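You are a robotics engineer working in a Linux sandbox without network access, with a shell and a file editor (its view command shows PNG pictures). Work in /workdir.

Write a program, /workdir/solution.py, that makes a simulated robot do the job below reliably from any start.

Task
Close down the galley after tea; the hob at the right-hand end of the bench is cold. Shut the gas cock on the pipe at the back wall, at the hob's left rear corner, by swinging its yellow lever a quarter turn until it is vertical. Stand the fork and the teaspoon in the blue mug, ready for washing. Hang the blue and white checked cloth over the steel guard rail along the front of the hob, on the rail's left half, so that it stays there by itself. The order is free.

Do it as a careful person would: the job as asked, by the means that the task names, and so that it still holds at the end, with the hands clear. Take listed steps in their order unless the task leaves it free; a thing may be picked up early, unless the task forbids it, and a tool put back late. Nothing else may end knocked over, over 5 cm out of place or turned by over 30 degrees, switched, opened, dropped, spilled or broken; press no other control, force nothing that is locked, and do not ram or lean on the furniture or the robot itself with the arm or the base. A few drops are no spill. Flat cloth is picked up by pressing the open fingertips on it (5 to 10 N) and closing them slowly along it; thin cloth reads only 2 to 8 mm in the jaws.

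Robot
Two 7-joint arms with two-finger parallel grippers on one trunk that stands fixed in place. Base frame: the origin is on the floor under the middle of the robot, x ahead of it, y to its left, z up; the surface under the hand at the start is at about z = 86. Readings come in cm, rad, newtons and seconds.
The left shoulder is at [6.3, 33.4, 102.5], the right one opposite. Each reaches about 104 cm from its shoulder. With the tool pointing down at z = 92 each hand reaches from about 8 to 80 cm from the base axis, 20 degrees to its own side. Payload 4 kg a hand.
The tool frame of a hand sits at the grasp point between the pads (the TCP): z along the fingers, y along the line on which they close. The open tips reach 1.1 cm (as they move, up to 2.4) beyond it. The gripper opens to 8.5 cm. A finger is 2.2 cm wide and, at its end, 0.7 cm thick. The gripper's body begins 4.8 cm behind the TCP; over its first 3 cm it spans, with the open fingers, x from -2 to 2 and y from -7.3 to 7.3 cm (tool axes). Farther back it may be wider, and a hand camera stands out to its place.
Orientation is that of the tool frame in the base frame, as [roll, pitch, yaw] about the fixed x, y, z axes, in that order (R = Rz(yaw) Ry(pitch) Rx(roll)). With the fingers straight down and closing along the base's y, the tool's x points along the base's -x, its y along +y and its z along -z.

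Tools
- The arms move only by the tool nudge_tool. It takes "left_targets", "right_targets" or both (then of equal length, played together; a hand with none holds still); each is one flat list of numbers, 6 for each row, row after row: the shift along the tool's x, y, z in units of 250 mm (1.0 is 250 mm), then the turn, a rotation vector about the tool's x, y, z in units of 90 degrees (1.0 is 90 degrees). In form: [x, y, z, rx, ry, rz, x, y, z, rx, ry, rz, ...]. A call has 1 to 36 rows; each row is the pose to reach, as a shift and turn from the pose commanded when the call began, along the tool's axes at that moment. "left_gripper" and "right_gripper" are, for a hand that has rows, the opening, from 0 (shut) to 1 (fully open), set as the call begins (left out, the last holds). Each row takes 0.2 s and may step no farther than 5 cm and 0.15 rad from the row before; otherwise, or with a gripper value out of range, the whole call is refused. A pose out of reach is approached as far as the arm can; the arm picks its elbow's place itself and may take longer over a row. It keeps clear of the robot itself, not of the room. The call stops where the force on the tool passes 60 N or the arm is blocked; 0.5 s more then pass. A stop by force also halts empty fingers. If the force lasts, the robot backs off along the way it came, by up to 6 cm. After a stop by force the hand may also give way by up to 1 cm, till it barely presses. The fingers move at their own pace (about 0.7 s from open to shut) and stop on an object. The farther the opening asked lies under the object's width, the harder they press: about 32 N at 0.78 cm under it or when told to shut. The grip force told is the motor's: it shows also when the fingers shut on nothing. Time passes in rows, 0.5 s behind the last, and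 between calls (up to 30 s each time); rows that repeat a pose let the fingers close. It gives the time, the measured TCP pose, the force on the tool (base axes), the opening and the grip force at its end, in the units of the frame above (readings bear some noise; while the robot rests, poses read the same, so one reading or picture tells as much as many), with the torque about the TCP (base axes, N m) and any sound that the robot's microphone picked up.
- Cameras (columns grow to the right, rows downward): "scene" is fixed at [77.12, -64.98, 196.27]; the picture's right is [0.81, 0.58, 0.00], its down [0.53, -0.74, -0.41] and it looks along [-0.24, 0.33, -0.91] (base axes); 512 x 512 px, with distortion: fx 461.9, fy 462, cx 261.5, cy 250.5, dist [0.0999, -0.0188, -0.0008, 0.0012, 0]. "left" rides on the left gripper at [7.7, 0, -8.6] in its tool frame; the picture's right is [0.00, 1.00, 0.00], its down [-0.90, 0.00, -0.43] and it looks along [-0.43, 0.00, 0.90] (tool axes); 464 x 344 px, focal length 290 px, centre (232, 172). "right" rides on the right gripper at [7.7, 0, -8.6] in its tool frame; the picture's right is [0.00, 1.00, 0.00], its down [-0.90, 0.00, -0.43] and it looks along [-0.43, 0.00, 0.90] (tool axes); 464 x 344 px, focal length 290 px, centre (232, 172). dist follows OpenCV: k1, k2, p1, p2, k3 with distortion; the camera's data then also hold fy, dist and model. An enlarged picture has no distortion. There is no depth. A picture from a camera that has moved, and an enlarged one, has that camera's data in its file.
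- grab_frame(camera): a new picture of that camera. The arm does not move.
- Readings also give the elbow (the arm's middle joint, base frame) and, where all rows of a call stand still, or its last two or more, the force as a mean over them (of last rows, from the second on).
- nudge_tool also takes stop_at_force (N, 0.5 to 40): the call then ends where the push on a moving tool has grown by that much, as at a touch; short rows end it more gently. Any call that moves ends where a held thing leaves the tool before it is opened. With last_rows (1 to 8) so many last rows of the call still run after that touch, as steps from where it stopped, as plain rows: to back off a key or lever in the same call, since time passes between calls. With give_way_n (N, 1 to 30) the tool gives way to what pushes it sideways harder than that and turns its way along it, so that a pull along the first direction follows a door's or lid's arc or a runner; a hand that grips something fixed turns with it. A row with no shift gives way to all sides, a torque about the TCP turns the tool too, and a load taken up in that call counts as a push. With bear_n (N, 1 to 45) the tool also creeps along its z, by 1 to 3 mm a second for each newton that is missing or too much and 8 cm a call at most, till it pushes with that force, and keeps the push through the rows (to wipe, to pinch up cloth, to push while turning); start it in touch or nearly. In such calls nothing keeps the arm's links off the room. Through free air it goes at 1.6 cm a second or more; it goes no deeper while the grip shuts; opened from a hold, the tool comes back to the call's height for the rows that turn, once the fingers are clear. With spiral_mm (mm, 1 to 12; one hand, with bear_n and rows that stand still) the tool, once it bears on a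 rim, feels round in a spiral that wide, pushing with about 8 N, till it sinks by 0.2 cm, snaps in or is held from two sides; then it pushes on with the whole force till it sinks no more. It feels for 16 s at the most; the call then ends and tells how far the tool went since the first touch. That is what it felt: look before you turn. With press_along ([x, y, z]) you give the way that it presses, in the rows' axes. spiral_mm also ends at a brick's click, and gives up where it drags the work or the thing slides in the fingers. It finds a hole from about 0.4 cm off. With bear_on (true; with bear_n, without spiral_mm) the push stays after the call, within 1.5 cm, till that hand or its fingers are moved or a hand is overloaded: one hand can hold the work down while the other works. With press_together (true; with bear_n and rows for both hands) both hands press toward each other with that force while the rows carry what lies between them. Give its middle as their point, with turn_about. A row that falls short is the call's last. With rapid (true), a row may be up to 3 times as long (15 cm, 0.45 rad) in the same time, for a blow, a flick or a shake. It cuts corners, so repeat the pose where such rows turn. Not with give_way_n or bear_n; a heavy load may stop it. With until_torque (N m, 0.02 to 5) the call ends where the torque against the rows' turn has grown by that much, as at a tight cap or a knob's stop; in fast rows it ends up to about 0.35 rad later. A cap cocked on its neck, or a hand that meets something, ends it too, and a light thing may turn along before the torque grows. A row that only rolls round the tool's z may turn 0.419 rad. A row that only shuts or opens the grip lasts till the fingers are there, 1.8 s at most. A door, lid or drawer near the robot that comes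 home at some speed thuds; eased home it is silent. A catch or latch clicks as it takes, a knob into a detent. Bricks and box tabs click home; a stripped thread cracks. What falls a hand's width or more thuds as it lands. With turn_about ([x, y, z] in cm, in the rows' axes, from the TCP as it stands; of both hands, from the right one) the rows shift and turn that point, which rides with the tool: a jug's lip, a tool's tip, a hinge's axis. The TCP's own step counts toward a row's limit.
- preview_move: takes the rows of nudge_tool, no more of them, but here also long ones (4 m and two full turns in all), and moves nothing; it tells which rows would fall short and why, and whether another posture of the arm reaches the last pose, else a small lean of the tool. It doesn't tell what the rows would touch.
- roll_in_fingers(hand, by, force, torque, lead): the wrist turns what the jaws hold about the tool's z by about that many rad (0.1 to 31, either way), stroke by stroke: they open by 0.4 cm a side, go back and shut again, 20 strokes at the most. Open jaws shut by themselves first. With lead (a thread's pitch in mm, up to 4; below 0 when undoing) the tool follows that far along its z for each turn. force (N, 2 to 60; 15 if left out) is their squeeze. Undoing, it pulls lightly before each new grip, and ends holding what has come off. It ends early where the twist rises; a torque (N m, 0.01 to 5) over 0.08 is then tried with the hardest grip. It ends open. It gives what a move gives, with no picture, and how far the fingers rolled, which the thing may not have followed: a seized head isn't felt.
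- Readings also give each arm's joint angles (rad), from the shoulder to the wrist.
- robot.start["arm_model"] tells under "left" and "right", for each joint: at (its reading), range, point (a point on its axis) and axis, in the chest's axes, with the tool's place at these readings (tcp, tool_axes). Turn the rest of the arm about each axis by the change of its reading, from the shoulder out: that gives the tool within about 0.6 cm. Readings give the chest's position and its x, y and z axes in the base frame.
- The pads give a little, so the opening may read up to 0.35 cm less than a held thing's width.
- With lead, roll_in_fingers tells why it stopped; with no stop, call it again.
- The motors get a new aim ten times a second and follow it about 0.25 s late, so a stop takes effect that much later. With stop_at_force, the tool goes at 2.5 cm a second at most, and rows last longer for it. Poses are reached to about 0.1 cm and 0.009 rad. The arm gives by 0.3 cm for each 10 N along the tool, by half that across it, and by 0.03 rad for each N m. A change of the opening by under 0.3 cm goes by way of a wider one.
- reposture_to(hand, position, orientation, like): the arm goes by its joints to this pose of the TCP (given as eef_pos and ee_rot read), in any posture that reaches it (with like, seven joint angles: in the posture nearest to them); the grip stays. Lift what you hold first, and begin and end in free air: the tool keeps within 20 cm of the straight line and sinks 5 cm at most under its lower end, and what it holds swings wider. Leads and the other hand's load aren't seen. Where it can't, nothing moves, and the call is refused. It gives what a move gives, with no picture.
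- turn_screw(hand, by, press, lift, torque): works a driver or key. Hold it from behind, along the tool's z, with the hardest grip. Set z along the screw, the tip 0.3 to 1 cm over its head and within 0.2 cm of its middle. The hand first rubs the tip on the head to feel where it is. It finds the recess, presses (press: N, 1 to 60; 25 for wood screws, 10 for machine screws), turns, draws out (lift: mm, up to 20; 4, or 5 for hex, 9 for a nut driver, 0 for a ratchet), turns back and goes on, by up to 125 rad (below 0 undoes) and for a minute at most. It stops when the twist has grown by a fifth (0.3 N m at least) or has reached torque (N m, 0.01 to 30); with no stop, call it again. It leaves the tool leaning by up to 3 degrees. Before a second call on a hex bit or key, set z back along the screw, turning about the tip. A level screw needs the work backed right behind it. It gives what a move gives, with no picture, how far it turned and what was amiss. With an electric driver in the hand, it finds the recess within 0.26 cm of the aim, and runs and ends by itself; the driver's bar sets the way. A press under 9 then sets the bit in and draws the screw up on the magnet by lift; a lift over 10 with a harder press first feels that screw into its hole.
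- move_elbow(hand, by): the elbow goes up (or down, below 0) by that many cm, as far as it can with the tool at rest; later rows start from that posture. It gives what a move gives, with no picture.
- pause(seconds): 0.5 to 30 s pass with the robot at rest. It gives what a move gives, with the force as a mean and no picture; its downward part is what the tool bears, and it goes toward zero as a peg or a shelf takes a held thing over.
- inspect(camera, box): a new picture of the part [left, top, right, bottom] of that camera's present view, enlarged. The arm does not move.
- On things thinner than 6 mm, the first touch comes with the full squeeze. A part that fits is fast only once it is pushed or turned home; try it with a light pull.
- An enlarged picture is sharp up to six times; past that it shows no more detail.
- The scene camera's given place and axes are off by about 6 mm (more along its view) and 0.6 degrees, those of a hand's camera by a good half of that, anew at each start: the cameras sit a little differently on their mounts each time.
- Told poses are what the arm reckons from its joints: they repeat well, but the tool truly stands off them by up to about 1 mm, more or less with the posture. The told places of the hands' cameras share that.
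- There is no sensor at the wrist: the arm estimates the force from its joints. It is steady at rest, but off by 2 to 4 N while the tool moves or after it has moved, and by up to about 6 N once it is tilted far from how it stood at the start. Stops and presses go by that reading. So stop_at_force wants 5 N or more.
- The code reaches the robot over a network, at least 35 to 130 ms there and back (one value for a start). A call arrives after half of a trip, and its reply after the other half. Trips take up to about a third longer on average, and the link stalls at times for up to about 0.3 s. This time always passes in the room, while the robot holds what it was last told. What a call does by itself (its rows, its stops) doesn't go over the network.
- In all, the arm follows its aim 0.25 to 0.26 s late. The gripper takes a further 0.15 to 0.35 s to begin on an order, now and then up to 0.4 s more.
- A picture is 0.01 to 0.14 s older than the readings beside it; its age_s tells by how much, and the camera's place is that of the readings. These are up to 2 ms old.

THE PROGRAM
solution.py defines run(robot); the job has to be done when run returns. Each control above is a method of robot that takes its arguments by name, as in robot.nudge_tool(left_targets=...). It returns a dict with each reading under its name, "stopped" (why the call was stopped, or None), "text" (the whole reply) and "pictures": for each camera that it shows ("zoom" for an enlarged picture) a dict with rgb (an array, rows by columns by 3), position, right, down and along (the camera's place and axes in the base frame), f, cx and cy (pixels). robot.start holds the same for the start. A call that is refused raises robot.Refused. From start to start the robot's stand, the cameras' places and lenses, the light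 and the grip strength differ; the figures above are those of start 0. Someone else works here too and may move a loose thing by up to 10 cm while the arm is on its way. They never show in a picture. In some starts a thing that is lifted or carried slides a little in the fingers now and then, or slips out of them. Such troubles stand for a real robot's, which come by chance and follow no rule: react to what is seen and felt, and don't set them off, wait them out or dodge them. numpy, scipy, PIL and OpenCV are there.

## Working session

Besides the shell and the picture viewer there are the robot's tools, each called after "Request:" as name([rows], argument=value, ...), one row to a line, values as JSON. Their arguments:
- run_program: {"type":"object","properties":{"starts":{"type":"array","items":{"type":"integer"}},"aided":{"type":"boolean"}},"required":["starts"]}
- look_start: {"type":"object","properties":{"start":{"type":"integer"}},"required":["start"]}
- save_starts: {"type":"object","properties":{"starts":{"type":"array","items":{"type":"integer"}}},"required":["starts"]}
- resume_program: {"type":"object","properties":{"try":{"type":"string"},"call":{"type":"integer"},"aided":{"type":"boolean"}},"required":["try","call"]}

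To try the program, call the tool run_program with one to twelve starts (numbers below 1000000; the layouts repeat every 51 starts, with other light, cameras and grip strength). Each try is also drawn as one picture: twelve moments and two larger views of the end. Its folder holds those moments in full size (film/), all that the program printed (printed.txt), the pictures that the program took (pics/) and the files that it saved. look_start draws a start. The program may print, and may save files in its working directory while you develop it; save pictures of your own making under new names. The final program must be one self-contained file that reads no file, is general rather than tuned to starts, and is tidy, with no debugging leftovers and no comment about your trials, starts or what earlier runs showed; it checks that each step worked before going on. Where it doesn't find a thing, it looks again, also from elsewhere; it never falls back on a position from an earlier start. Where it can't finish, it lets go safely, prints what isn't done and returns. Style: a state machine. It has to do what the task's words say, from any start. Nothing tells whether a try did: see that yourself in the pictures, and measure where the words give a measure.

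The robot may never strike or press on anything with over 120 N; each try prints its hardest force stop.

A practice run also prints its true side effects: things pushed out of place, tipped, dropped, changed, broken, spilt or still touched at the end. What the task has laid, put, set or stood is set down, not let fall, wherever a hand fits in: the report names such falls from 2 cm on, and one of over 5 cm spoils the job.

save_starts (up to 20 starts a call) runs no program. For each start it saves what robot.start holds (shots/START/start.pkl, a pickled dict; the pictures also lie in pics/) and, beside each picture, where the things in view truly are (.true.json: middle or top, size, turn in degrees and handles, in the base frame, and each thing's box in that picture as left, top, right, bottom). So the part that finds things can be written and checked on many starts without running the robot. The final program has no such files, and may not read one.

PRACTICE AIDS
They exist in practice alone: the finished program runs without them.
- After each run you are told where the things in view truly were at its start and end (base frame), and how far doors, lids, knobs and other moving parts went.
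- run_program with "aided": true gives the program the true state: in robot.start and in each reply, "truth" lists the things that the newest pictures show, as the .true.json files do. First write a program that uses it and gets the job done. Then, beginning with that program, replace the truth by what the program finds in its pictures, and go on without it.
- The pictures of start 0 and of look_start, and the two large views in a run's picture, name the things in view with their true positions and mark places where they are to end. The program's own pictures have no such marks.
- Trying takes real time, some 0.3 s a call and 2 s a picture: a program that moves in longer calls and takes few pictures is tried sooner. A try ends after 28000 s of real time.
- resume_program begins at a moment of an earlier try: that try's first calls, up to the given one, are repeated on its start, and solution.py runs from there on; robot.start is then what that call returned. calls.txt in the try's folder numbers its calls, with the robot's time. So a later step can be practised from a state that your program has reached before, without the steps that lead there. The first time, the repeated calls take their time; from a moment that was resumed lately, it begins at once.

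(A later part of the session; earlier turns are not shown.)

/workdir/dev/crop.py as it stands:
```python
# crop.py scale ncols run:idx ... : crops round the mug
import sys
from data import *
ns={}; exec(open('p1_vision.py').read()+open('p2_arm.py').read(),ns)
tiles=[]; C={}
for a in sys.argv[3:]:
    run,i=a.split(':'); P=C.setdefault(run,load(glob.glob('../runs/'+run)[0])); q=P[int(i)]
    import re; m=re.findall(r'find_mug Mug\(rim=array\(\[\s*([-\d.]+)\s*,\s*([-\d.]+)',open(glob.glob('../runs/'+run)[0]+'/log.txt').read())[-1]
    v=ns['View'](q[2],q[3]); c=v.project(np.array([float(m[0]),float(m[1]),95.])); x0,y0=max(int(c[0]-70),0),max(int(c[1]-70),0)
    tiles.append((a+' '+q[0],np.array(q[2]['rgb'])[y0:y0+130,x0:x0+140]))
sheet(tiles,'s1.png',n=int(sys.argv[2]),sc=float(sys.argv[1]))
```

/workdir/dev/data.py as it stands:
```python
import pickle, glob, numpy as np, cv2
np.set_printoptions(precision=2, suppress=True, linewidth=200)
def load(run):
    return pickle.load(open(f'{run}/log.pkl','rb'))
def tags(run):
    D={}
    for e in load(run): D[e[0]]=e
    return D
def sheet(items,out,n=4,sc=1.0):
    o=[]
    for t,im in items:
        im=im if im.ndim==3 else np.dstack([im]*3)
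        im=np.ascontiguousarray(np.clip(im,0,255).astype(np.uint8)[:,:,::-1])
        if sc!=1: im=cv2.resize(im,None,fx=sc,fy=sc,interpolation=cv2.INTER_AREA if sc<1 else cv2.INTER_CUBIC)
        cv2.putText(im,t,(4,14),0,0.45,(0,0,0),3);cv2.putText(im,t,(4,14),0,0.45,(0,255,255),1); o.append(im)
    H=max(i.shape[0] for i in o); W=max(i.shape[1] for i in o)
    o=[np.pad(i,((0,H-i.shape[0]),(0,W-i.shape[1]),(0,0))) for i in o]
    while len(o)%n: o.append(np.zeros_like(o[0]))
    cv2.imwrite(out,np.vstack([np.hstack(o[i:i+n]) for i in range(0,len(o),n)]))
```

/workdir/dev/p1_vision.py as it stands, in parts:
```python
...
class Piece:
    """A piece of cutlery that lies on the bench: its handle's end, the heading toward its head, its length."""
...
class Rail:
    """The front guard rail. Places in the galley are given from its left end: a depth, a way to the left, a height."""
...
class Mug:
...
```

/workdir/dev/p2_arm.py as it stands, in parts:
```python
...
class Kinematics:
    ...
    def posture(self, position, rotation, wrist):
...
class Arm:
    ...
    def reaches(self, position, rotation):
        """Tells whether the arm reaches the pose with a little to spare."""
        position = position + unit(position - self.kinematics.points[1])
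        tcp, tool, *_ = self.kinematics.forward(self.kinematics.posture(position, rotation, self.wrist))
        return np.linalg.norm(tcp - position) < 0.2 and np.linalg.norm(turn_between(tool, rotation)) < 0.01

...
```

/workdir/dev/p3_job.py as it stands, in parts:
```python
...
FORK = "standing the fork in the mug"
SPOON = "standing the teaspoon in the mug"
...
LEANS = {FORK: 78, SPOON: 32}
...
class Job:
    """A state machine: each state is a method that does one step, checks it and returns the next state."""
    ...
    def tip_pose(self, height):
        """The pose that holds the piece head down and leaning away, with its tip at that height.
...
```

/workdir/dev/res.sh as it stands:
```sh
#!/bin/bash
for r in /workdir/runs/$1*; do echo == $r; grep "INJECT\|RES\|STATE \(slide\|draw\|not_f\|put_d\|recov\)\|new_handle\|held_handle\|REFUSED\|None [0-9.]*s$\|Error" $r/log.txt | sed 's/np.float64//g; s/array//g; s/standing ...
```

```bash
cd /workdir/dev; for s in 032_start31 033_start30; do awk '/STATE aim_piece/,/STATE choose/' ../runs/$s/log.txt | sed 's/np.float64//g; s/array//g' | cut -c1-130 | grep -v "pic\|STATE\|nudge l"; done; python3 crop.py 2.4 4 032_start31:{1,2,3,11,12,13} 033_start30:{12,13} 2>&1 | tail -1
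```

```text
   nudge r [55.37, -10.04, 104.06] o 1.01 F [0.3, 1.7, -1.4] el 141.81  
     find_mug Mug(rim=([ 84.2 , -14.01,  93.5 ]), radius=(4.42)) 0.0s
   nudge r [81.91, -8.64, 108.29] o 1.01 F [0.2, 1.7, -1.0] el 116.71  
   nudge r [55.24, -10.08, 103.94] o 1.01 F [1.5, 2.2, 0.0] el 141.91  
   nudge r [55.34, -10.02, 92.84] o 1.01 F [1.0, 1.6, 0.9] el 139.8 {'stop_at_force': 7} 
   nudge r [55.33, -10.06, 88.6] o 1.01 F [0.1, 1.2, 3.6] el 138.5 {'stop_at_force': 7} 
   nudge r [55.32, -10.07, 88.61] o 3.35 F [0.9, 0.9, -1.0] el 138.5  
   nudge r [54.24, -11.37, 93.07] o 3.35 F [1.8, 2.4, -1.1] el 140.4  
   nudge r [54.14, -11.33, 109.95] o 3.35 F [1.3, 0.8, 0.9] el 142.7  
   nudge r [55.32, -9.96, 103.95] o 1.01 F [-0.5, 1.7, -0.8] el 141.79  
     find_mug Mug(rim=([ 84.18, -14.01,  93.5 ]), radius=(4.42)) 0.0s
   nudge r [81.99, -8.8, 108.09] o 1.01 F [-0.9, 2.8, -2.2] el 116.41  
   nudge r [56.09, -9.28, 92.25] o 1.01 F [-0.6, -0.5, -0.3] el 135.29  
   nudge r [56.08, -9.28, 88.39] o 1.01 F [0.4, 1.2, -1.2] el 134.19 {'stop_at_force': 7} 
   nudge r [56.09, -9.27, 88.4] o 3.35 F [0.8, 0.7, -1.3] el 134.19  
   nudge r [56.07, -9.3, 93.36] o 3.35 F [0.3, 0.5, -0.3] el 135.61  
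   nudge r [56.06, -9.39, 110.03] o 3.35 F [0.7, -0.1, -0.5] el 136.98  
   nudge r [55.26, -10.04, 104.01] o 1.01 F [0.6, 2.2, -0.8] el 141.78  
     find_mug Mug(rim=([ 84.25, -13.97,  93.5 ]), radius=(4.42)) 0.0s
   nudge r [81.94, -8.69, 108.14] o 1.01 F [-0.2, 1.9, -1.0] el 116.71  
   nudge r [56.25, -9.38, 92.29] o 1.01 F [1.3, -0.4, -1.5] el 135.28  
   nudge r [56.22, -9.39, 88.42] o 1.01 F [1.4, -0.4, -0.5] el 134.2 {'stop_at_force': 7} 
   nudge r [56.22, -9.39, 88.42] o 3.35 F [1.3, 0.1, -0.6] el 134.2  
   nudge r [56.26, -9.39, 93.45] o 3.35 F [-0.1, 1.9, -0.6] el 135.51  
   nudge r [56.19, -9.43, 110.04] o 3.35 F [0.8, 2.5, -0.6] el 136.91  
   nudge r [55.21, -10.01, 103.94] o 1.01 F [0.6, 3.2, -2.6] el 141.8  
     find_mug Mug(rim=([ 84.21, -14.01,  93.5 ]), radius=(4.42)) 0.0s
   nudge r [81.93, -8.74, 108.17] o 1.01 F [-1.2, 2.1, -1.4] el 116.79  
   nudge r [56.11, -9.6, 92.47] o 1.01 F [-0.1, 0.0, -1.4] el 135.4  
   nudge r [56.09, -9.6, 88.51] o 1.01 F [0.1, 1.3, -1.1] el 134.3 {'stop_at_force': 7} 
   nudge r [56.09, -9.6, 88.53] o 3.35 F [0.5, 1.5, -0.9] el 134.3  
   nudge r [56.08, -9.64, 93.54] o 3.35 F [1.4, 1.0, 0.0] el 135.68  
   nudge r [56.09, -9.65, 110.17] o 3.35 F [0.2, 0.8, -0.1] el 137.02  
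   nudge r [55.3, -10.13, 104.01] o 1.01 F [0.1, 2.3, -1.2] el 141.8  
     find_mug Mug(rim=([ 84.16, -13.99,  93.5 ]), radius=(4.42)) 0.0s
   nudge r [82.0, -8.84, 108.19] o 1.01 F [1.0, 2.4, 0.7] el 116.71  
   nudge r [56.12, -9.64, 92.29] o 1.01 F [0.3, 0.0, 0.9] el 135.42  
   nudge r [56.14, -9.62, 88.38] o 1.01 F [1.1, 0.7, -0.1] el 134.2 {'stop_at_force': 7} 
   nudge r [56.14, -9.62, 88.38] o 3.35 F [1.3, 0.8, -0.1] el 134.2  
   nudge r [56.14, -9.65, 93.35] o 3.35 F [1.1, 0.7, -0.8] el 135.6  
   nudge r [56.11, -9.63, 109.96] o 3.35 F [-0.2, -0.1, -1.7] el 137.01  
   nudge r [55.36, -10.05, 103.99] o 1.01 F [1.6, 3.1, -1.5] el 141.81  
     find_mug Mug(rim=([ 84.2 , -13.97,  93.5 ]), radius=(4.42)) 0.0s
   nudge r [82.01, -8.92, 108.03] o 1.01 F [-0.2, 2.3, -0.6] el 116.49  
   nudge r [56.18, -9.62, 92.33] o 1.01 F [-0.4, 1.5, -1.0] el 135.4  
   nudge r [56.21, -9.6, 88.39] o 1.01 F [0.3, 2.0, 0.3] el 134.21 {'stop_at_force': 7} 
   nudge r [56.2, -9.61, 88.39] o 3.35 F [0.4, 2.0, 0.9] el 134.21  
   nudge r [56.16, -9.63, 93.45] o 3.35 F [0.0, 1.2, 0.0] el 135.58  
   nudge r [56.15, -9.63, 110.07] o 3.35 F [0.5, -0.3, 0.4] el 136.99  
   nudge r [55.31, -10.11, 103.94] o 1.01 F [1.0, 3.4, -1.9] el 141.81  
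     find_mug Mug(rim=([ 84.23, -14.02,  93.5 ]), radius=(4.42)) 0.0s
   nudge r [81.91, -8.77, 108.07] o 1.01 F [-0.2, 1.6, 0.1] el 116.69  
   nudge r [56.28, -9.65, 92.28] o 1.01 F [0.9, 0.9, 0.3] el 135.31  
   nudge r [56.27, -9.63, 88.39] o 1.01 F [0.6, 2.0, -0.4] el 134.21 {'stop_at_force': 7} 
   nudge r [56.27, -9.63, 88.39] o 3.35 F [0.6, 1.7, -0.6] el 134.21  
   nudge r [56.26, -9.66, 93.4] o 3.35 F [0.2, 1.0, 0.5] el 135.5  
   nudge r [56.19, -9.59, 109.98] o 3.35 F [0.8, 0.8, -0.2] el 137.0  
   nudge r [55.3, -10.14, 103.97] o 1.01 F [1.5, 1.4, -0.5] el 141.8  
     find_mug Mug(rim=([ 84.23, -13.96,  93.5 ]), radius=(4.42)) 0.0s
   nudge r [82.05, -8.97, 108.15] o 1.01 F [-0.6, 3.6, -1.0] el 116.59  
   nudge r [56.21, -9.94, 92.11] o 1.01 F [0.7, 1.2, -1.6] el 135.3  
   nudge r [56.25, -9.89, 88.39] o 1.01 F [1.6, -0.6, 0.4] el 134.19 {'stop_at_force': 7} 
   nudge r [56.25, -9.88, 88.27] o 3.35 F [2.5, -1.1, -1.3] el 134.21  
   nudge r [56.23, -9.9, 93.35] o 3.35 F [-1.2, 1.5, -0.5] el 135.6  
   nudge r [56.17, -9.96, 109.92] o 3.35 F [-0.1, 0.2, -2.0] el 137.11  
   nudge r [55.28, -10.05, 103.98] o 1.01 F [0.1, 1.7, -1.9] el 141.89  
     find_mug Mug(rim=([ 84.23, -14.07,  93.5 ]), radius=(4.42)) 0.0s
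   nudge r [82.07, -8.89, 108.16] o 1.01 F [-0.5, 2.8, -1.4] el 116.9  
   nudge r [56.4, -10.01, 92.29] o 1.01 F [-0.3, 2.8, 0.0] el 135.28  
   nudge r [56.34, -9.97, 88.4] o 1.01 F [-0.3, 1.5, -0.1] el 134.2 {'stop_at_force': 7} 
   nudge r [56.33, -9.98, 88.4] o 3.35 F [-0.3, 1.7, -0.7] el 134.2  
   nudge r [56.35, -10.0, 93.42] o 3.35 F [0.6, 0.8, -0.6] el 135.61  
   nudge r [56.33, -10.07, 109.96] o 3.35 F [0.2, 1.0, -1.1] el 136.97  
   nudge r [55.31, -9.99, 103.98] o 1.01 F [-0.1, 1.1, -1.2] el 141.81  
     find_mug Mug(rim=([ 84.22, -13.96,  93.5 ]), radius=(4.42)) 0.0s
   nudge r [81.96, -8.62, 108.05] o 1.01 F [-0.8, 3.9, -1.0] el 117.01  
   nudge r [56.33, -10.17, 92.35] o 1.01 F [1.8, 1.2, -0.3] el 135.31  
   nudge r [56.29, -10.13, 88.45] o 1.01 F [1.6, 0.5, 0.3] el 134.2 {'stop_at_force': 7} 
   nudge r [56.28, -10.13, 88.45] o 3.35 F [1.5, 0.4, 0.8] el 134.2  
   nudge r [56.29, -10.15, 93.47] o 3.35 F [0.4, 0.0, -0.4] el 135.61  
   nudge r [56.26, -10.16, 110.13] o 3.35 F [2.2, 0.9, -1.9] el 137.0  
   nudge r [55.22, -10.07, 103.97] o 1.01 F [0.7, 1.5, -1.2] el 141.91  
     find_mug Mug(rim=([ 84.21, -14.01,  93.5 ]), radius=(4.42)) 0.0s
   nudge r [82.03, -9.0, 108.26] o 1.01 F [0.2, 2.6, -1.4] el 116.6  
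   nudge r [56.33, -10.18, 92.19] o 1.01 F [0.5, 0.7, -0.9] el 135.3  
   nudge r [56.32, -10.21, 88.39] o 1.01 F [0.5, -0.5, 0.3] el 134.18 {'stop_at_force': 7} 
   nudge r [56.35, -10.26, 88.31] o 3.35 F [1.2, 0.6, -1.8] el 134.2  
   nudge r [56.34, -10.27, 93.33] o 3.35 F [1.9, 1.0, 0.0] el 135.6  
   nudge r [56.29, -10.2, 110.0] o 3.35 F [0.5, -0.6, -1.5] el 137.01  
   nudge r [55.21, -10.08, 103.97] o 1.01 F [0.4, 0.7, -0.6] el 141.89  
     find_mug Mug(rim=([ 84.17, -14.  ,  93.5 ]), radius=(4.42)) 0.0s
   nudge r [81.97, -8.8, 108.2] o 1.01 F [-0.2, 2.5, -0.4] el 116.69  
   nudge r [56.59, -10.09, 92.26] o 1.01 F [0.4, 1.0, 0.3] el 135.3  
   nudge r [56.53, -10.12, 88.37] o 1.01 F [1.3, 1.4, 1.5] el 134.1 {'stop_at_force': 7} 
   nudge r [56.64, -10.08, 88.39] o 3.35 F [0.9, 1.9, 0.9] el 134.09  
   nudge r [56.54, -10.12, 93.44] o 3.35 F [0.5, 1.6, -1.2] el 135.51  
   nudge r [56.51, -10.12, 110.0] o 3.35 F [0.5, 0.9, -0.6] el 136.89  
   nudge r [55.3, -10.08, 103.94] o 1.01 F [-0.8, 0.7, -0.8] el 141.81  
     find_mug Mug(rim=([ 84.2 , -13.95,  93.5 ]), radius=(4.42)) 0.1s
   nudge r [81.99, -8.73, 108.16] o 1.01 F [-1.6, 2.7, -1.9] el 116.59  
   nudge r [56.41, -10.26, 92.27] o 1.01 F [-1.3, 1.7, -0.3] el 135.3  
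   nudge r [56.43, -10.22, 88.39] o 1.01 F [-0.4, 0.3, -1.7] el 134.09 {'stop_at_force': 7} 
   nudge r [56.43, -10.22, 88.39] o 3.35 F [0.1, 0.4, -1.2] el 134.09  
   nudge r [56.47, -10.25, 93.42] o 3.35 F [0.7, 1.1, -0.1] el 135.51  
   nudge r [56.42, -10.35, 110.05] o 3.35 F [0.3, 1.9, -0.4] el 136.9  
   nudge r [55.22, -10.08, 104.13] o 0.66 F [1.2, 2.6, -0.6] el 141.3  
     find_mug Mug(rim=([ 84.21, -13.99,  93.5 ]), radius=(4.42)) 0.0s
   nudge r [86.38, -12.64, 104.42] o 0.66 F [-0.6, 4.6, -0.8] el 130.61  
     find_mug Mug(rim=([ 84.26, -13.99,  93.5 ]), radius=(4.42)) 0.0s
     held_handle (-9.0, 5.900000000000005) 0.0s
   nudge r [85.5, -13.21, 97.8] o 0.66 F [-1.0, 4.2, 0.3] el 127.19  
     find_mug Mug(rim=([ 84.39, -14.12,  93.5 ]), radius=(4.42)) 0.0s
     held_handle (1.0, 5.900000000000005) 0.0s
   nudge r [85.36, -13.31, 95.32] o 0.66 F [0.3, 3.8, -1.7] el 125.7 {'stop_at_force': 7} 
   nudge r [85.36, -13.3, 95.32] o 2.07 F [-0.1, 3.5, -0.9] el 125.7  
   nudge r [80.82, -16.07, 98.25] o 2.07 F [1.6, 4.6, -0.8] el 129.28  
   nudge r [80.76, -16.03, 104.26] o 2.07 F [0.0, 3.9, -1.1] el 132.49  
   nudge r [55.24, -10.12, 104.17] o 2.07 F [0.3, 1.7, -0.3] el 141.19  
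     new_handle 0.26327452063560486 0.0s
   nudge r [55.22, -10.05, 104.14] o 8.46 F [0.7, 1.8, -0.4] el 141.1  
   nudge r [68.08, -16.65, 116.12] o 8.46 F [1.2, 3.2, 0.3] el 140.41  
     find_cutlery [(([59.1 , -7.31]), 234, (14.1))] 1.6s
   nudge r [55.19, -10.12, 104.01] o 1.01 F [2.2, 2.5, -2.0] el 141.9  
     find_mug Mug(rim=([ 84.22, -14.02,  93.5 ]), radius=(4.42)) 0.0s
   nudge r [86.87, -12.4, 105.03] o 1.01 F [1.1, 2.9, -0.1] el 131.58  
     find_mug Mug(rim=([ 86.19, -13.37,  93.5 ]), radius=(4.42)) 0.0s
   nudge r [55.21, -10.05, 103.95] o 1.01 F [0.7, 1.0, -0.6] el 141.9  
     find_mug Mug(rim=([ 86.22, -13.32,  93.5 ]), radius=(4.42)) 0.1s
   nudge r [88.78, -11.54, 105.03] o 1.01 F [0.6, 3.9, -0.1] el 130.5  
     find_mug Mug(rim=([ 88.12, -12.69,  93.5 ]), radius=(4.42)) 0.1s
   nudge r [55.18, -9.98, 103.95] o 1.01 F [-0.4, 1.8, -1.8] el 141.9  
     find_mug Mug(rim=([ 88.1 , -12.63,  93.5 ]), radius=(4.42)) 0.0s
   nudge r [90.77, -10.98, 105.14] o 1.01 F [-0.4, 5.5, -0.4] el 128.8  
     find_mug Mug(rim=([ 89.77, -11.89,  93.5 ]), radius=(4.42)) 0.0s
   nudge r [55.33, -10.01, 103.93] o 1.01 F [1.1, 1.4, 0.0] el 141.89  
     find_mug Mug(rim=([ 89.79, -11.82,  93.5 ]), radius=(4.42)) 0.1s
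   nudge r [92.42, -10.16, 105.17] o 1.01 F [0.6, 3.0, -0.6] el 127.11  
     find_mug Mug(rim=([ 91.44, -11.15,  93.5 ]), radius=(4.42)) 0.0s
   nudge r [55.24, -10.04, 104.0] o 1.01 F [3.2, 1.7, -0.1] el 141.9  
     find_mug Mug(rim=([ 91.4 , -11.18,  93.5 ]), radius=(4.42)) 0.1s
   nudge r [94.1, -9.51, 105.05] o 1.01 F [-0.2, 4.2, -0.7] el 125.19  
     find_mug Mug(rim=([ 93.43, -11.15,  93.5 ]), radius=(4.42)) 0.1s
   nudge r [55.18, -10.06, 104.04] o 1.01 F [1.9, 1.9, 0.6] el 141.9  
     find_mug Mug(rim=([ 93.07, -11.11,  93.5 ]), radius=(4.42)) 0.1s
   nudge r [95.79, -9.53, 105.06] o 1.01 F [-0.4, 3.6, -0.1] el 122.78  
     find_mug Mug(rim=([ 94.54, -11.32,  93.5 ]), radius=(4.42)) 0.0s
   nudge r [55.24, -10.02, 104.0] o 1.01 F [0.1, 2.9, -0.4] el 141.92  
     find_mug Mug(rim=([ 94.5 , -11.23,  93.5 ]), radius=(4.42)) 0.0s
   nudge r [96.52, -9.31, 104.64] o 1.01 F [-21.0, 1.8, -1.4] el 120.61  
     find_mug Mug(rim=([ 96.7 , -11.69,  93.5 ]), radius=(4.42)) 0.0s
   nudge r [55.26, -10.06, 103.97] o 1.01 F [0.3, 2.9, -0.7] el 141.8  
     find_mug Mug(rim=([ 95.44, -10.4 ,  93.5 ]), radius=(4.42)) 0.1s
   nudge r [55.31, -10.06, 103.95] o 1.01 F [1.2, 2.7, -1.1] el 141.8  
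     find_mug Mug(rim=([ 95.56, -10.51,  93.5 ]), radius=(4.42)) 0.0s
   nudge r [97.2, -8.54, 105.02] o 0.27 F [-28.5, -0.5, 1.9] el 117.48  
     find_mug Mug(rim=([ 95.76, -10.26,  93.5 ]), radius=(4.42)) 0.0s
     held_handle (-4.0, 5.500000000000004) 0.0s
   nudge r [97.92, -8.06, 104.88] o 0.27 F [-27.7, 1.4, 3.3] el 114.58  
   nudge r [56.83, -10.49, 91.78] o 0.27 F [0.0, -0.7, -1.5] el 134.99  
   nudge r [56.74, -10.53, 88.38] o 0.27 F [-0.7, -1.9, 0.7] el 134.11 {'stop_at_force': 7} stopped in row 8 (right hand): TOUCH
   nudge r [56.83, -10.47, 88.37] o 3.39 F [-0.2, -1.8, 0.0] el 134.0  
   nudge r [56.82, -10.48, 93.38] o 3.39 F [0.7, 0.8, -1.0] el 135.4  
   nudge r [56.72, -10.52, 110.01] o 3.39 F [1.3, 2.9, -0.8] el 136.79  
   nudge r [55.25, -10.05, 103.98] o 0.31 F [0.3, 1.5, -1.7] el 141.9  
     find_mug Mug(rim=([ 95.62, -10.25,  93.5 ]), radius=(4.42)) 0.1s
   nudge r [97.27, -8.17, 105.32] o 0.31 F [-28.3, 1.2, 0.8] el 117.3  
     find_mug Mug(rim=([ 95.73, -10.17,  93.5 ]), radius=(4.42)) 0.0s
     held_handle (-3.0, 5.700000000000004) 0.0s
   nudge r [97.69, -7.98, 105.25] o 0.31 F [-30.4, 0.8, 3.7] el 114.7  
   nudge r [56.83, -11.26, 91.64] o 0.27 F [-1.0, 1.5, 0.9] el 135.21  
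   nudge r [56.86, -11.23, 88.35] o 0.27 F [0.7, 0.9, 1.6] el 134.21 {'stop_at_force': 7} stopped in row 8 (right hand): TOUCH
   nudge r [56.86, -11.23, 88.35] o 3.39 F [0.8, 1.1, 1.4] el 134.21  
   nudge r [56.82, -11.27, 93.37] o 3.39 F [1.3, 0.6, -0.8] el 135.6  
   nudge r [56.96, -11.27, 109.91] o 3.39 F [-0.3, 0.3, -0.3] el 136.89  
   nudge r [55.13, -10.0, 103.89] o 0.31 F [0.5, 2.1, 0.0] el 141.8  
     find_mug Mug(rim=([ 95.59, -10.15,  93.5 ]), radius=(4.42)) 0.0s
   nudge r [96.71, -7.85, 104.84] o 0.27 F [-28.5, -0.4, 2.3] el 117.39  
   nudge r [58.55, -11.73, 90.74] o 0.27 F [1.0, 0.8, 0.2] el 134.8  
   nudge r [58.58, -11.78, 88.41] o 0.27 F [-0.9, -0.5, -0.6] el 134.1 {'stop_at_force': 7} 
   nudge r [58.57, -11.78, 88.41] o 3.39 F [-0.5, -0.4, -1.1] el 134.1  
   nudge r [58.43, -11.78, 93.45] o 3.39 F [-2.2, 1.4, -1.0] el 135.59  
   nudge r [58.43, -11.76, 110.02] o 3.39 F [1.5, 1.3, -0.6] el 137.0  
   nudge r [55.29, -19.97, 103.98] o 1.04 F [-0.9, -0.9, -0.6] el 142.52  
     find_mug Mug(rim=([ 84.24, -24.38,  93.5 ]), radius=(4.42)) 0.1s
   nudge r [81.29, -19.14, 108.14] o 1.04 F [-2.2, -0.7, -1.7] el 116.69  
   nudge r [55.18, -20.05, 104.1] o 1.04 F [-0.9, -1.6, -1.7] el 142.48  
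   nudge r [55.14, -20.04, 92.93] o 1.04 F [0.0, 1.7, -1.0] el 140.71 {'stop_at_force': 7} 
   nudge r [55.12, -20.03, 88.64] o 1.04 F [-2.0, 0.2, 4.1] el 139.3 {'stop_at_force': 7} 
   nudge r [55.13, -20.03, 88.54] o 3.44 F [-2.1, -0.3, 1.5] el 139.29  
   nudge r [54.04, -21.38, 93.26] o 3.39 F [-1.0, -1.3, 0.0] el 141.1  
   nudge r [54.11, -21.36, 110.11] o 3.39 F [-1.2, -1.5, -1.7] el 143.19  
   nudge r [55.32, -20.09, 104.0] o 1.04 F [-2.0, 0.5, -0.2] el 142.51  
     find_mug Mug(rim=([ 84.26, -24.48,  93.5 ]), radius=(4.42)) 0.1s
   nudge r [81.36, -19.3, 107.95] o 1.04 F [-2.5, -0.8, -2.2] el 116.91  
   nudge r [55.7, -19.83, 92.31] o 1.04 F [-0.8, -0.1, -0.7] el 137.5  
   nudge r [55.66, -19.84, 88.46] o 1.04 F [-1.1, -0.2, 0.5] el 136.4 {'stop_at_force': 7} 
   nudge r [55.66, -19.84, 88.46] o 3.39 F [-0.6, -0.6, 0.7] el 136.4  
   nudge r [55.59, -19.85, 93.47] o 3.39 F [-1.5, -0.6, -2.5] el 137.82  
   nudge r [55.61, -19.89, 110.03] o 3.39 F [-0.2, 0.3, -0.9] el 139.62  
   nudge r [55.26, -20.05, 104.01] o 1.04 F [-0.6, 0.2, -1.1] el 142.59  
     find_mug Mug(rim=([ 84.25, -24.45,  93.5 ]), radius=(4.42)) 0.0s
   nudge r [81.26, -19.26, 107.94] o 1.04 F [-2.3, -1.7, -2.0] el 117.01  
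   nudge r [55.82, -19.91, 92.48] o 1.04 F [-1.8, -0.5, 0.1] el 137.5  
   nudge r [55.84, -19.96, 88.51] o 1.04 F [-1.3, -0.1, -1.0] el 136.32 {'stop_at_force': 7} 
   nudge r [55.83, -19.96, 88.52] o 3.39 F [-2.3, 0.0, 0.1] el 136.32  
   nudge r [55.82, -19.97, 93.53] o 3.39 F [-1.8, 0.0, -1.9] el 137.69  
   nudge r [55.9, -19.84, 110.16] o 3.39 F [-0.5, -0.8, -0.6] el 139.4  
   nudge r [55.26, -19.99, 103.94] o 1.04 F [-1.4, -0.6, -0.6] el 142.58  
     find_mug Mug(rim=([ 84.29, -24.38,  93.5 ]), radius=(4.42)) 0.0s
   nudge r [81.26, -19.11, 108.1] o 1.04 F [-1.8, 0.0, -0.6] el 116.79  
   nudge r [56.0, -20.12, 92.31] o 1.04 F [-1.2, -0.5, -0.7] el 137.39  
   nudge r [56.02, -20.17, 88.43] o 1.04 F [-2.1, 0.5, 0.5] el 136.29 {'stop_at_force': 7} 
   nudge r [56.02, -20.18, 88.43] o 3.39 F [-1.1, 0.7, -1.2] el 136.29  
   nudge r [56.02, -20.14, 93.42] o 3.39 F [-1.5, -0.4, 0.6] el 137.71  
   nudge r [55.98, -20.24, 109.95] o 3.39 F [-1.3, -0.9, -2.4] el 139.4  
   nudge r [55.3, -20.05, 104.0] o 1.04 F [-1.7, -0.6, -1.7] el 142.51  
     find_mug Mug(rim=([ 84.3 , -24.44,  93.5 ]), radius=(4.42)) 0.0s
   nudge r [81.33, -19.23, 108.01] o 1.04 F [-3.4, -1.6, -2.9] el 117.31  
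   nudge r [56.11, -20.57, 92.3] o 1.04 F [-0.9, -1.4, 0.0] el 137.41  
   nudge r [56.09, -20.58, 88.42] o 1.04 F [-0.5, -0.8, -0.1] el 136.3 {'stop_at_force': 7} 
   nudge r [56.08, -20.63, 88.35] o 3.39 F [-1.1, -2.1, -0.8] el 136.3  
   nudge r [56.08, -20.63, 93.4] o 3.39 F [-1.8, -0.3, -2.3] el 137.72  
   nudge r [56.0, -20.48, 110.01] o 3.39 F [-0.3, -0.8, -0.4] el 139.49  
   nudge r [55.22, -20.04, 103.98] o 1.04 F [-0.1, -0.4, -1.1] el 142.59  
     find_mug Mug(rim=([ 84.32, -24.48,  93.5 ]), radius=(4.42)) 0.1s
   nudge r [81.29, -19.26, 108.05] o 1.04 F [-2.4, -2.1, -1.6] el 116.71  
   nudge r [56.25, -20.77, 92.38] o 1.04 F [-1.8, -1.2, -0.4] el 137.29  
   nudge r [56.23, -20.73, 88.42] o 1.04 F [-1.4, -0.6, 0.5] el 136.22 {'stop_at_force': 7} 
   nudge r [56.22, -20.72, 88.42] o 3.39 F [-1.1, -0.4, -0.5] el 136.22  
   nudge r [56.27, -20.7, 93.44] o 3.39 F [-0.9, 0.1, -1.1] el 137.6  
   nudge r [56.26, -20.72, 110.05] o 3.39 F [-0.8, 1.1, -0.6] el 139.3  
   nudge r [55.29, -20.1, 104.06] o 1.04 F [-1.9, -1.0, -1.6] el 142.51  
     find_mug Mug(rim=([ 84.29, -24.42,  93.5 ]), radius=(4.42)) 0.1s
   nudge r [81.26, -19.11, 108.11] o 1.04 F [-2.8, -0.8, -0.8] el 116.9  
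   nudge r [56.4, -20.98, 92.2] o 1.04 F [-1.6, 0.4, -1.8] el 137.31  
   nudge r [56.37, -21.02, 88.43] o 1.04 F [-2.0, -0.4, 1.7] el 136.2 {'stop_at_force': 7} 
   nudge r [56.38, -20.98, 88.3] o 3.39 F [0.0, -0.8, -0.2] el 136.08  
   nudge r [56.38, -21.03, 93.42] o 3.39 F [-0.7, -0.1, -1.1] el 137.59  
   nudge r [56.41, -20.93, 109.94] o 3.39 F [-0.6, 0.8, -0.5] el 139.29  
   nudge r [55.21, -20.12, 103.95] o 1.04 F [-2.0, 0.2, 0.3] el 142.61  
     find_mug Mug(rim=([ 84.29, -24.47,  93.5 ]), radius=(4.42)) 0.0s
   nudge r [81.24, -19.26, 107.98] o 1.04 F [-1.4, -0.4, -2.3] el 116.41  
   nudge r [56.51, -21.25, 92.32] o 1.04 F [-2.1, 0.6, -0.4] el 137.21  
   nudge r [56.57, -21.28, 88.43] o 1.04 F [-0.7, 0.8, 0.3] el 136.08 {'stop_at_force': 7} 
   nudge r [56.55, -21.29, 88.43] o 3.39 F [-1.0, 0.3, -0.7] el 136.08  
   nudge r [56.52, -21.26, 93.49] o 3.39 F [-0.8, 0.4, -1.8] el 137.5  
   nudge r [56.54, -21.26, 110.1] o 3.39 F [1.0, -0.4, -0.7] el 139.3  
   nudge r [55.25, -20.02, 104.02] o 1.04 F [-0.8, -1.3, -2.3] el 142.6  
     find_mug Mug(rim=([ 84.22, -24.41,  93.5 ]), radius=(4.42)) 0.0s
   nudge r [81.32, -19.12, 108.05] o 1.04 F [-2.5, 0.2, -2.0] el 117.21  
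   nudge r [56.69, -21.54, 92.25] o 1.04 F [-2.0, -1.0, 0.3] el 137.19  
   nudge r [56.78, -21.52, 88.43] o 1.04 F [-3.4, 0.0, 0.5] el 135.99 {'stop_at_force': 7} 
   nudge r [56.77, -21.53, 88.43] o 3.39 F [-2.9, 0.2, -0.9] el 135.99  
   nudge r [56.7, -21.52, 93.39] o 3.39 F [-0.4, -1.1, -1.1] el 137.49  
   nudge r [56.69, -21.63, 110.0] o 3.39 F [-1.0, -2.4, -1.1] el 139.21  
   nudge r [55.2, -20.09, 103.99] o 1.04 F [-1.1, -1.1, -0.9] el 142.59  
     find_mug Mug(rim=([ 84.25, -24.44,  93.5 ]), radius=(4.42)) 0.1s
   nudge r [81.32, -19.18, 108.04] o 1.04 F [-2.3, -2.2, -3.1] el 117.08  
   nudge r [56.84, -21.77, 92.31] o 1.04 F [-1.2, 0.1, -1.0] el 137.11  
   nudge r [56.94, -21.73, 88.41] o 1.04 F [-0.2, 0.1, 2.5] el 135.9 {'stop_at_force': 7} 
   nudge r [56.94, -21.73, 88.41] o 3.39 F [0.5, -0.4, 1.6] el 135.9  
   nudge r [56.91, -21.76, 93.43] o 3.39 F [-0.8, 0.0, 0.7] el 137.39  
   nudge r [56.83, -21.74, 110.05] o 3.39 F [-0.3, 0.7, -2.0] el 139.1  
   nudge r [55.24, -20.05, 104.02] o 1.04 F [-2.4, -0.4, -0.4] el 142.51  
     find_mug Mug(rim=([ 84.21, -24.44,  93.5 ]), radius=(4.42)) 0.0s
   nudge r [81.3, -19.29, 108.12] o 1.04 F [0.1, 0.1, -2.4] el 116.89  
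   nudge r [56.97, -21.91, 92.36] o 1.04 F [-0.7, -0.1, 1.8] el 137.11  
   nudge r [56.9, -21.87, 88.45] o 1.04 F [-1.6, -1.0, -0.5] el 135.99 {'stop_at_force': 7} 
   nudge r [56.9, -21.87, 88.45] o 3.39 F [-0.7, -1.0, -0.3] el 135.99  
   nudge r [56.87, -21.88, 93.41] o 3.39 F [-1.3, -0.8, 1.8] el 137.39  
   nudge r [56.93, -21.94, 109.99] o 3.39 F [-1.7, -0.2, -1.2] el 139.11  
   nudge r [55.29, -20.09, 103.95] o 1.04 F [-0.8, -0.2, 0.0] el 142.58  
     find_mug Mug(rim=([ 84.3 , -24.42,  93.5 ]), radius=(4.42)) 0.1s
   nudge r [81.29, -19.14, 108.11] o 1.04 F [-3.3, -1.0, -2.0] el 116.9  
   nudge r [57.11, -22.13, 92.22] o 1.04 F [-1.5, -0.6, -1.4] el 137.1  
   nudge r [57.11, -22.1, 88.42] o 1.04 F [0.1, -0.4, 3.2] el 135.89 {'stop_at_force': 7} 
   nudge r [57.1, -22.09, 88.3] o 3.39 F [-0.3, -1.1, 0.1] el 135.89  
   nudge r [57.07, -22.11, 93.34] o 3.39 F [-0.8, -0.4, 0.0] el 137.4  
   nudge r [57.02, -22.04, 109.89] o 3.39 F [-1.1, 0.4, -1.3] el 139.1  
   nudge r [55.35, -20.1, 103.98] o 1.04 F [-3.1, 0.0, -0.7] el 142.5  
     find_mug Mug(rim=([ 84.29, -24.44,  93.5 ]), radius=(4.42)) 0.1s
   nudge r [81.34, -19.35, 107.91] o 1.04 F [-2.2, 0.0, -2.5] el 117.22  
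   nudge r [57.22, -22.23, 92.4] o 1.04 F [-0.3, 0.2, -0.7] el 137.0  
   nudge r [57.22, -22.23, 88.43] o 1.04 F [-2.1, -0.2, -0.4] el 135.8 {'stop_at_force': 7} 
   nudge r [57.19, -22.25, 88.48] o 3.39 F [-2.0, -0.4, 0.0] el 135.8  
   nudge r [57.23, -22.21, 93.53] o 3.39 F [1.6, 0.4, -0.9] el 137.21  
   nudge r [57.22, -22.17, 110.17] o 3.39 F [-1.4, 0.6, -1.1] el 138.9  
   nudge r [55.21, -20.0, 104.04] o 0.73 F [-1.8, -1.4, -1.4] el 142.31  
     find_mug Mug(rim=([ 84.27, -24.44,  93.5 ]), radius=(4.42)) 0.0s
   nudge r [86.4, -22.9, 104.42] o 0.73 F [-1.4, -1.5, 0.2] el 130.61  
     find_mug Mug(rim=([ 84.28, -24.42,  93.5 ]), radius=(4.42)) 0.1s
     held_handle (-9.0, 6.000000000000004) 0.0s
   nudge r [85.45, -23.54, 97.68] o 0.73 F [0.0, -0.8, 0.3] el 125.7  
     find_mug Mug(rim=([ 84.4, -24.5,  93.5]), radius=(4.42)) 0.1s
     held_handle (-10.0, 6.000000000000004) 0.0s
   nudge r [85.26, -23.72, 95.21] o 0.73 F [-2.6, 0.5, 0.0] el 123.89 {'stop_at_force': 7} 
   nudge r [85.26, -23.71, 95.21] o 2.07 F [-1.6, -0.2, 0.1] el 123.89  
   nudge r [80.75, -26.41, 98.17] o 2.07 F [-1.5, -0.5, -0.9] el 126.9  
   nudge r [80.76, -26.41, 104.15] o 2.07 F [-1.3, -1.9, 0.0] el 131.01  
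   nudge r [55.13, -20.15, 104.1] o 2.07 F [-2.0, -0.4, -0.7] el 142.21  
     new_handle 0.2987860143184662 0.1s
   nudge r [55.18, -20.01, 104.02] o 8.51 F [-1.2, 0.0, -0.6] el 142.11  
   nudge r [68.06, -26.48, 116.09] o 8.51 F [-1.1, -2.1, -0.2] el 141.11  
     find_cutlery [(([ 61.15, -18.58]), 226, (15.1))] 2.0s
   nudge r [55.3, -20.05, 103.93] o 0.87 F [-1.6, 0.0, -1.9] el 142.49  
     find_mug Mug(rim=([ 84.29, -24.47,  93.5 ]), radius=(4.42)) 0.1s
   nudge r [86.46, -23.28, 103.87] o 0.87 F [-1.2, -0.8, -0.1] el 131.6  
     find_mug Mug(rim=([ 86.49, -23.79,  93.5 ]), radius=(4.42)) 0.1s
   nudge r [55.3, -20.04, 103.98] o 0.87 F [-1.1, -0.2, -1.3] el 142.5  
     find_mug Mug(rim=([ 86.41, -23.76,  93.5 ]), radius=(4.42)) 0.1s
   nudge r [88.59, -22.52, 103.97] o 0.87 F [-0.6, -1.5, -0.8] el 130.39  
     find_mug Mug(rim=([ 88.32, -23.12,  93.5 ]), radius=(4.42)) 0.0s
   nudge r [55.25, -20.05, 104.02] o 0.87 F [-2.2, -0.1, -1.1] el 142.5  
     find_mug Mug(rim=([ 88.21, -23.15,  93.5 ]), radius=(4.42)) 0.0s
   nudge r [90.33, -21.95, 103.93] o 0.87 F [-1.7, -1.6, -2.0] el 129.1  
     find_mug None 0.0s
   nudge r [55.2, -20.03, 104.01] o 0.87 F [-0.7, 1.3, -0.2] el 142.61  
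     find_mug Mug(rim=([ 89.69, -22.54,  93.5 ]), radius=(4.42)) 0.0s
   nudge r [55.27, -20.02, 104.02] o 0.87 F [-0.8, 0.5, -0.4] el 142.49  
     find_mug Mug(rim=([ 89.58, -22.52,  93.5 ]), radius=(4.42)) 0.1s
   nudge r [91.76, -21.22, 104.01] o 0.87 F [-2.6, -1.1, -2.0] el 128.01  
     find_mug Mug(rim=([ 91.1 , -22.21,  93.5 ]), radius=(4.42)) 0.0s
   nudge r [55.25, -20.09, 103.97] o 0.87 F [-0.4, 0.3, -0.6] el 142.58  
     find_mug Mug(rim=([ 91.04, -22.14,  93.5 ]), radius=(4.42)) 0.0s
   nudge r [93.24, -20.92, 103.96] o 0.87 F [-2.0, -1.2, -1.0] el 126.6  
     find_mug Mug(rim=([ 92.4 , -21.68,  93.5 ]), radius=(4.42)) 0.1s
   nudge r [55.26, -20.03, 104.0] o 0.87 F [-0.6, -0.3, 0.0] el 142.49  
     find_mug Mug(rim=([ 92.14, -21.7 ,  93.5 ]), radius=(4.42)) 0.1s
   nudge r [94.31, -20.52, 103.91] o 0.87 F [-1.4, 0.0, -1.4] el 125.42  
     find_mug Mug(rim=([ 93.46, -21.79,  93.5 ]), radius=(4.42)) 0.0s
   nudge r [55.29, -20.06, 103.97] o 0.87 F [-1.6, 1.3, -1.1] el 142.5  
     find_mug Mug(rim=([ 93.31, -21.74,  93.5 ]), radius=(4.42)) 0.0s
   nudge r [95.34, -20.47, 103.55] o 0.87 F [-6.1, 0.3, -4.2] el 124.0  
     find_mug Mug(rim=([ 95.2 , -21.62,  93.5 ]), radius=(4.42)) 0.0s
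   nudge r [55.28, -20.05, 103.94] o 0.87 F [-1.7, 0.5, 0.6] el 142.51  
     find_mug Mug(rim=([ 94.95, -21.8 ,  93.5 ]), radius=(4.42)) 0.0s
   nudge r [96.41, -20.43, 103.42] o 0.92 F [-23.6, -3.5, -3.0] el 121.82  
     find_mug Mug(rim=([ 96.9 , -21.12,  93.5 ]), radius=(4.42)) 0.0s
   nudge r [55.3, -20.05, 104.01] o 0.87 F [-1.1, 1.6, -0.6] el 142.5  
     find_mug Mug(rim=([ 95.61, -19.92,  93.5 ]), radius=(4.42)) 0.0s
   nudge r [55.5, -24.16, 92.22] o 0.87 F [-2.4, 0.5, 0.6] el 137.89  
   nudge r [55.56, -24.16, 88.41] o 0.87 F [0.4, 0.3, 0.3] el 136.81 {'stop_at_force': 7} 
   nudge r [55.56, -24.15, 88.41] o 3.44 F [0.3, 0.5, 0.1] el 136.81  
   nudge r [55.55, -24.14, 93.39] o 3.44 F [-0.8, -0.3, -1.2] el 138.22  
   nudge r [55.55, -24.14, 109.94] o 3.44 F [-2.6, 1.0, -1.7] el 140.01  
```

View /workdir/dev/s1.png

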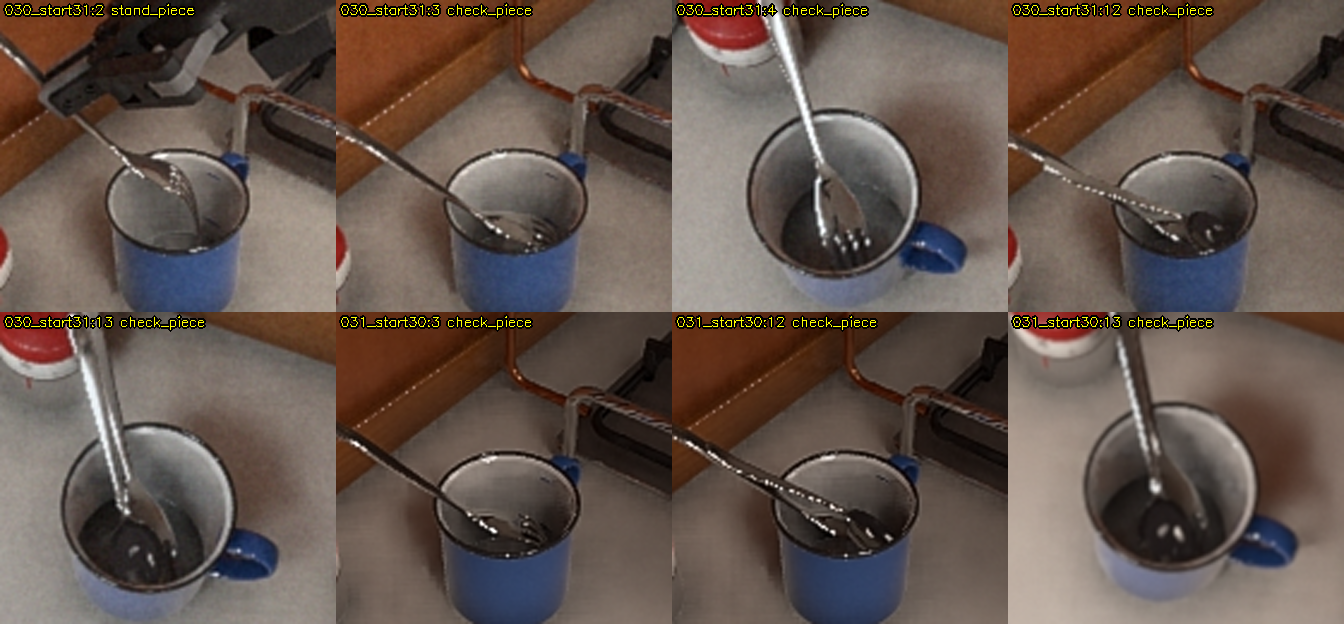

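```bash
cd /workdir/dev
grep -B3 "find_cutlery.*14\.[0-9])" ../runs/032_start31/log.txt | grep "pic\|find_cut" | sed 's/np.float64//g; s/array//g' | tail -8;  grep -B1 "231, np.float64(14.9)" ../runs/026_start208/log.txt | cut -c1-90
cat > t_lean.py <<'EOF'
from data import *
exec(open('p1_vision.py').read()+open('p2_arm.py').read()+open('p3_job.py').read())
class R: start=pickle.load(open('../shots/0/start.pkl','rb')); Refused=KeyError
J=Job(R); J.chore=FORK; J.piece=Piece(np.zeros(3),0,19.3); J.droop,J.stub=-5,6
for dy in (0,10):
  for dx in (0,4,8):
    J.rail=Rail(np.array([38.1,-36.4+dy,94]),np.array([38.1,-84+dy,94])); J.mug=Mug(np.array([84+dx,-24+dy,93.6]),4.4)
    ok=[]
    for a in range(20,81,5):
        LEANS[FORK]=a
        if all(J.right.reaches(*J.tip_pose(h)) for h in (11.3,7,1.3)): ok.append(a)
    print(dy,dx,ok[-1:] )
J.chore=SPOON; J.piece=Piece(np.zeros(3),0,13.8); J.droop=-9
for dy in (0,10):
  J.rail=Rail(np.array([38.1,-36.4+dy,94]),np.array([38.1,-84+dy,94])); J.mug=Mug(np.array([84,-24+dy,93.6]),4.4)
  for a in (-20,-10,0,10,20,30):
    LEANS[SPOON]=a; print(dy,a,[J.right.kinematics.posture(*J.tip_pose(h),J.right.wrist)[3:].round(1).tolist() for h in (11.3,2)])
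EOF
python3 t_lean.py
```

```text
  pic 71 right
     find_cutlery [(([59.96, -5.9 ]), 235, (14.7))] 1.5s
     find_cutlery [(([60.4 , -6.75]), 231, (18.7))] 1.6s
  pic 93 right
     find_cutlery [(([59.9 , -6.81]), 232, (14.8))] 1.7s
     find_cutlery [(([61.07, -7.38]), 227, (18.8))] 1.6s
  pic 101 right
     find_cutlery [(([60.67, -7.81]), 228, (14.6))] 1.6s
  pic 35 right
     find_cutlery [(array([66.76, -4.27]), 231, np.float64(14.9))] 1.2s
0 0 [60]
0 4 [45]
0 8 [30]
10 0 [60]
10 4 [45]
10 8 [25]
0 -20 [[1.3, 0.9, 0.4, -1.4], [1.4, 0.4, 0.1, -1.2]]
0 -10 [[1.4, 0.4, 0.1, -0.8], [1.5, -0.4, -0.1, -0.2]]
0 0 [[1.4, 0.0, 0.0, -0.2], [1.5, -0.3, -0.2, 0.1]]
0 10 [[1.4, 0.0, -0.0, 0.1], [1.5, 0.2, -0.3, -0.1]]
0 20 [[1.3, -0.2, 0.1, 0.6], [1.5, 0.5, -0.2, -0.0]]
0 30 [[1.3, -0.8, 0.3, 1.3], [1.4, -0.1, 0.0, 0.9]]
10 -20 [[1.1, 0.9, 0.6, -1.4], [1.2, 1.1, 0.5, -1.8]]
10 -10 [[1.2, 0.8, 0.4, -1.3], [1.4, 0.3, 0.1, -1.1]]
10 0 [[1.3, 0.3, 0.1, -0.7], [1.4, -0.3, -0.1, -0.2]]
10 10 [[1.3, 0.0, 0.0, -0.1], [1.5, -0.1, -0.2, 0.0]]
10 20 [[1.3, -0.1, 0.0, 0.3], [1.5, 0.3, -0.2, -0.0]]
10 30 [[1.2, -0.4, 0.2, 0.9], [1.4, 0.2, -0.1, 0.4]]
```

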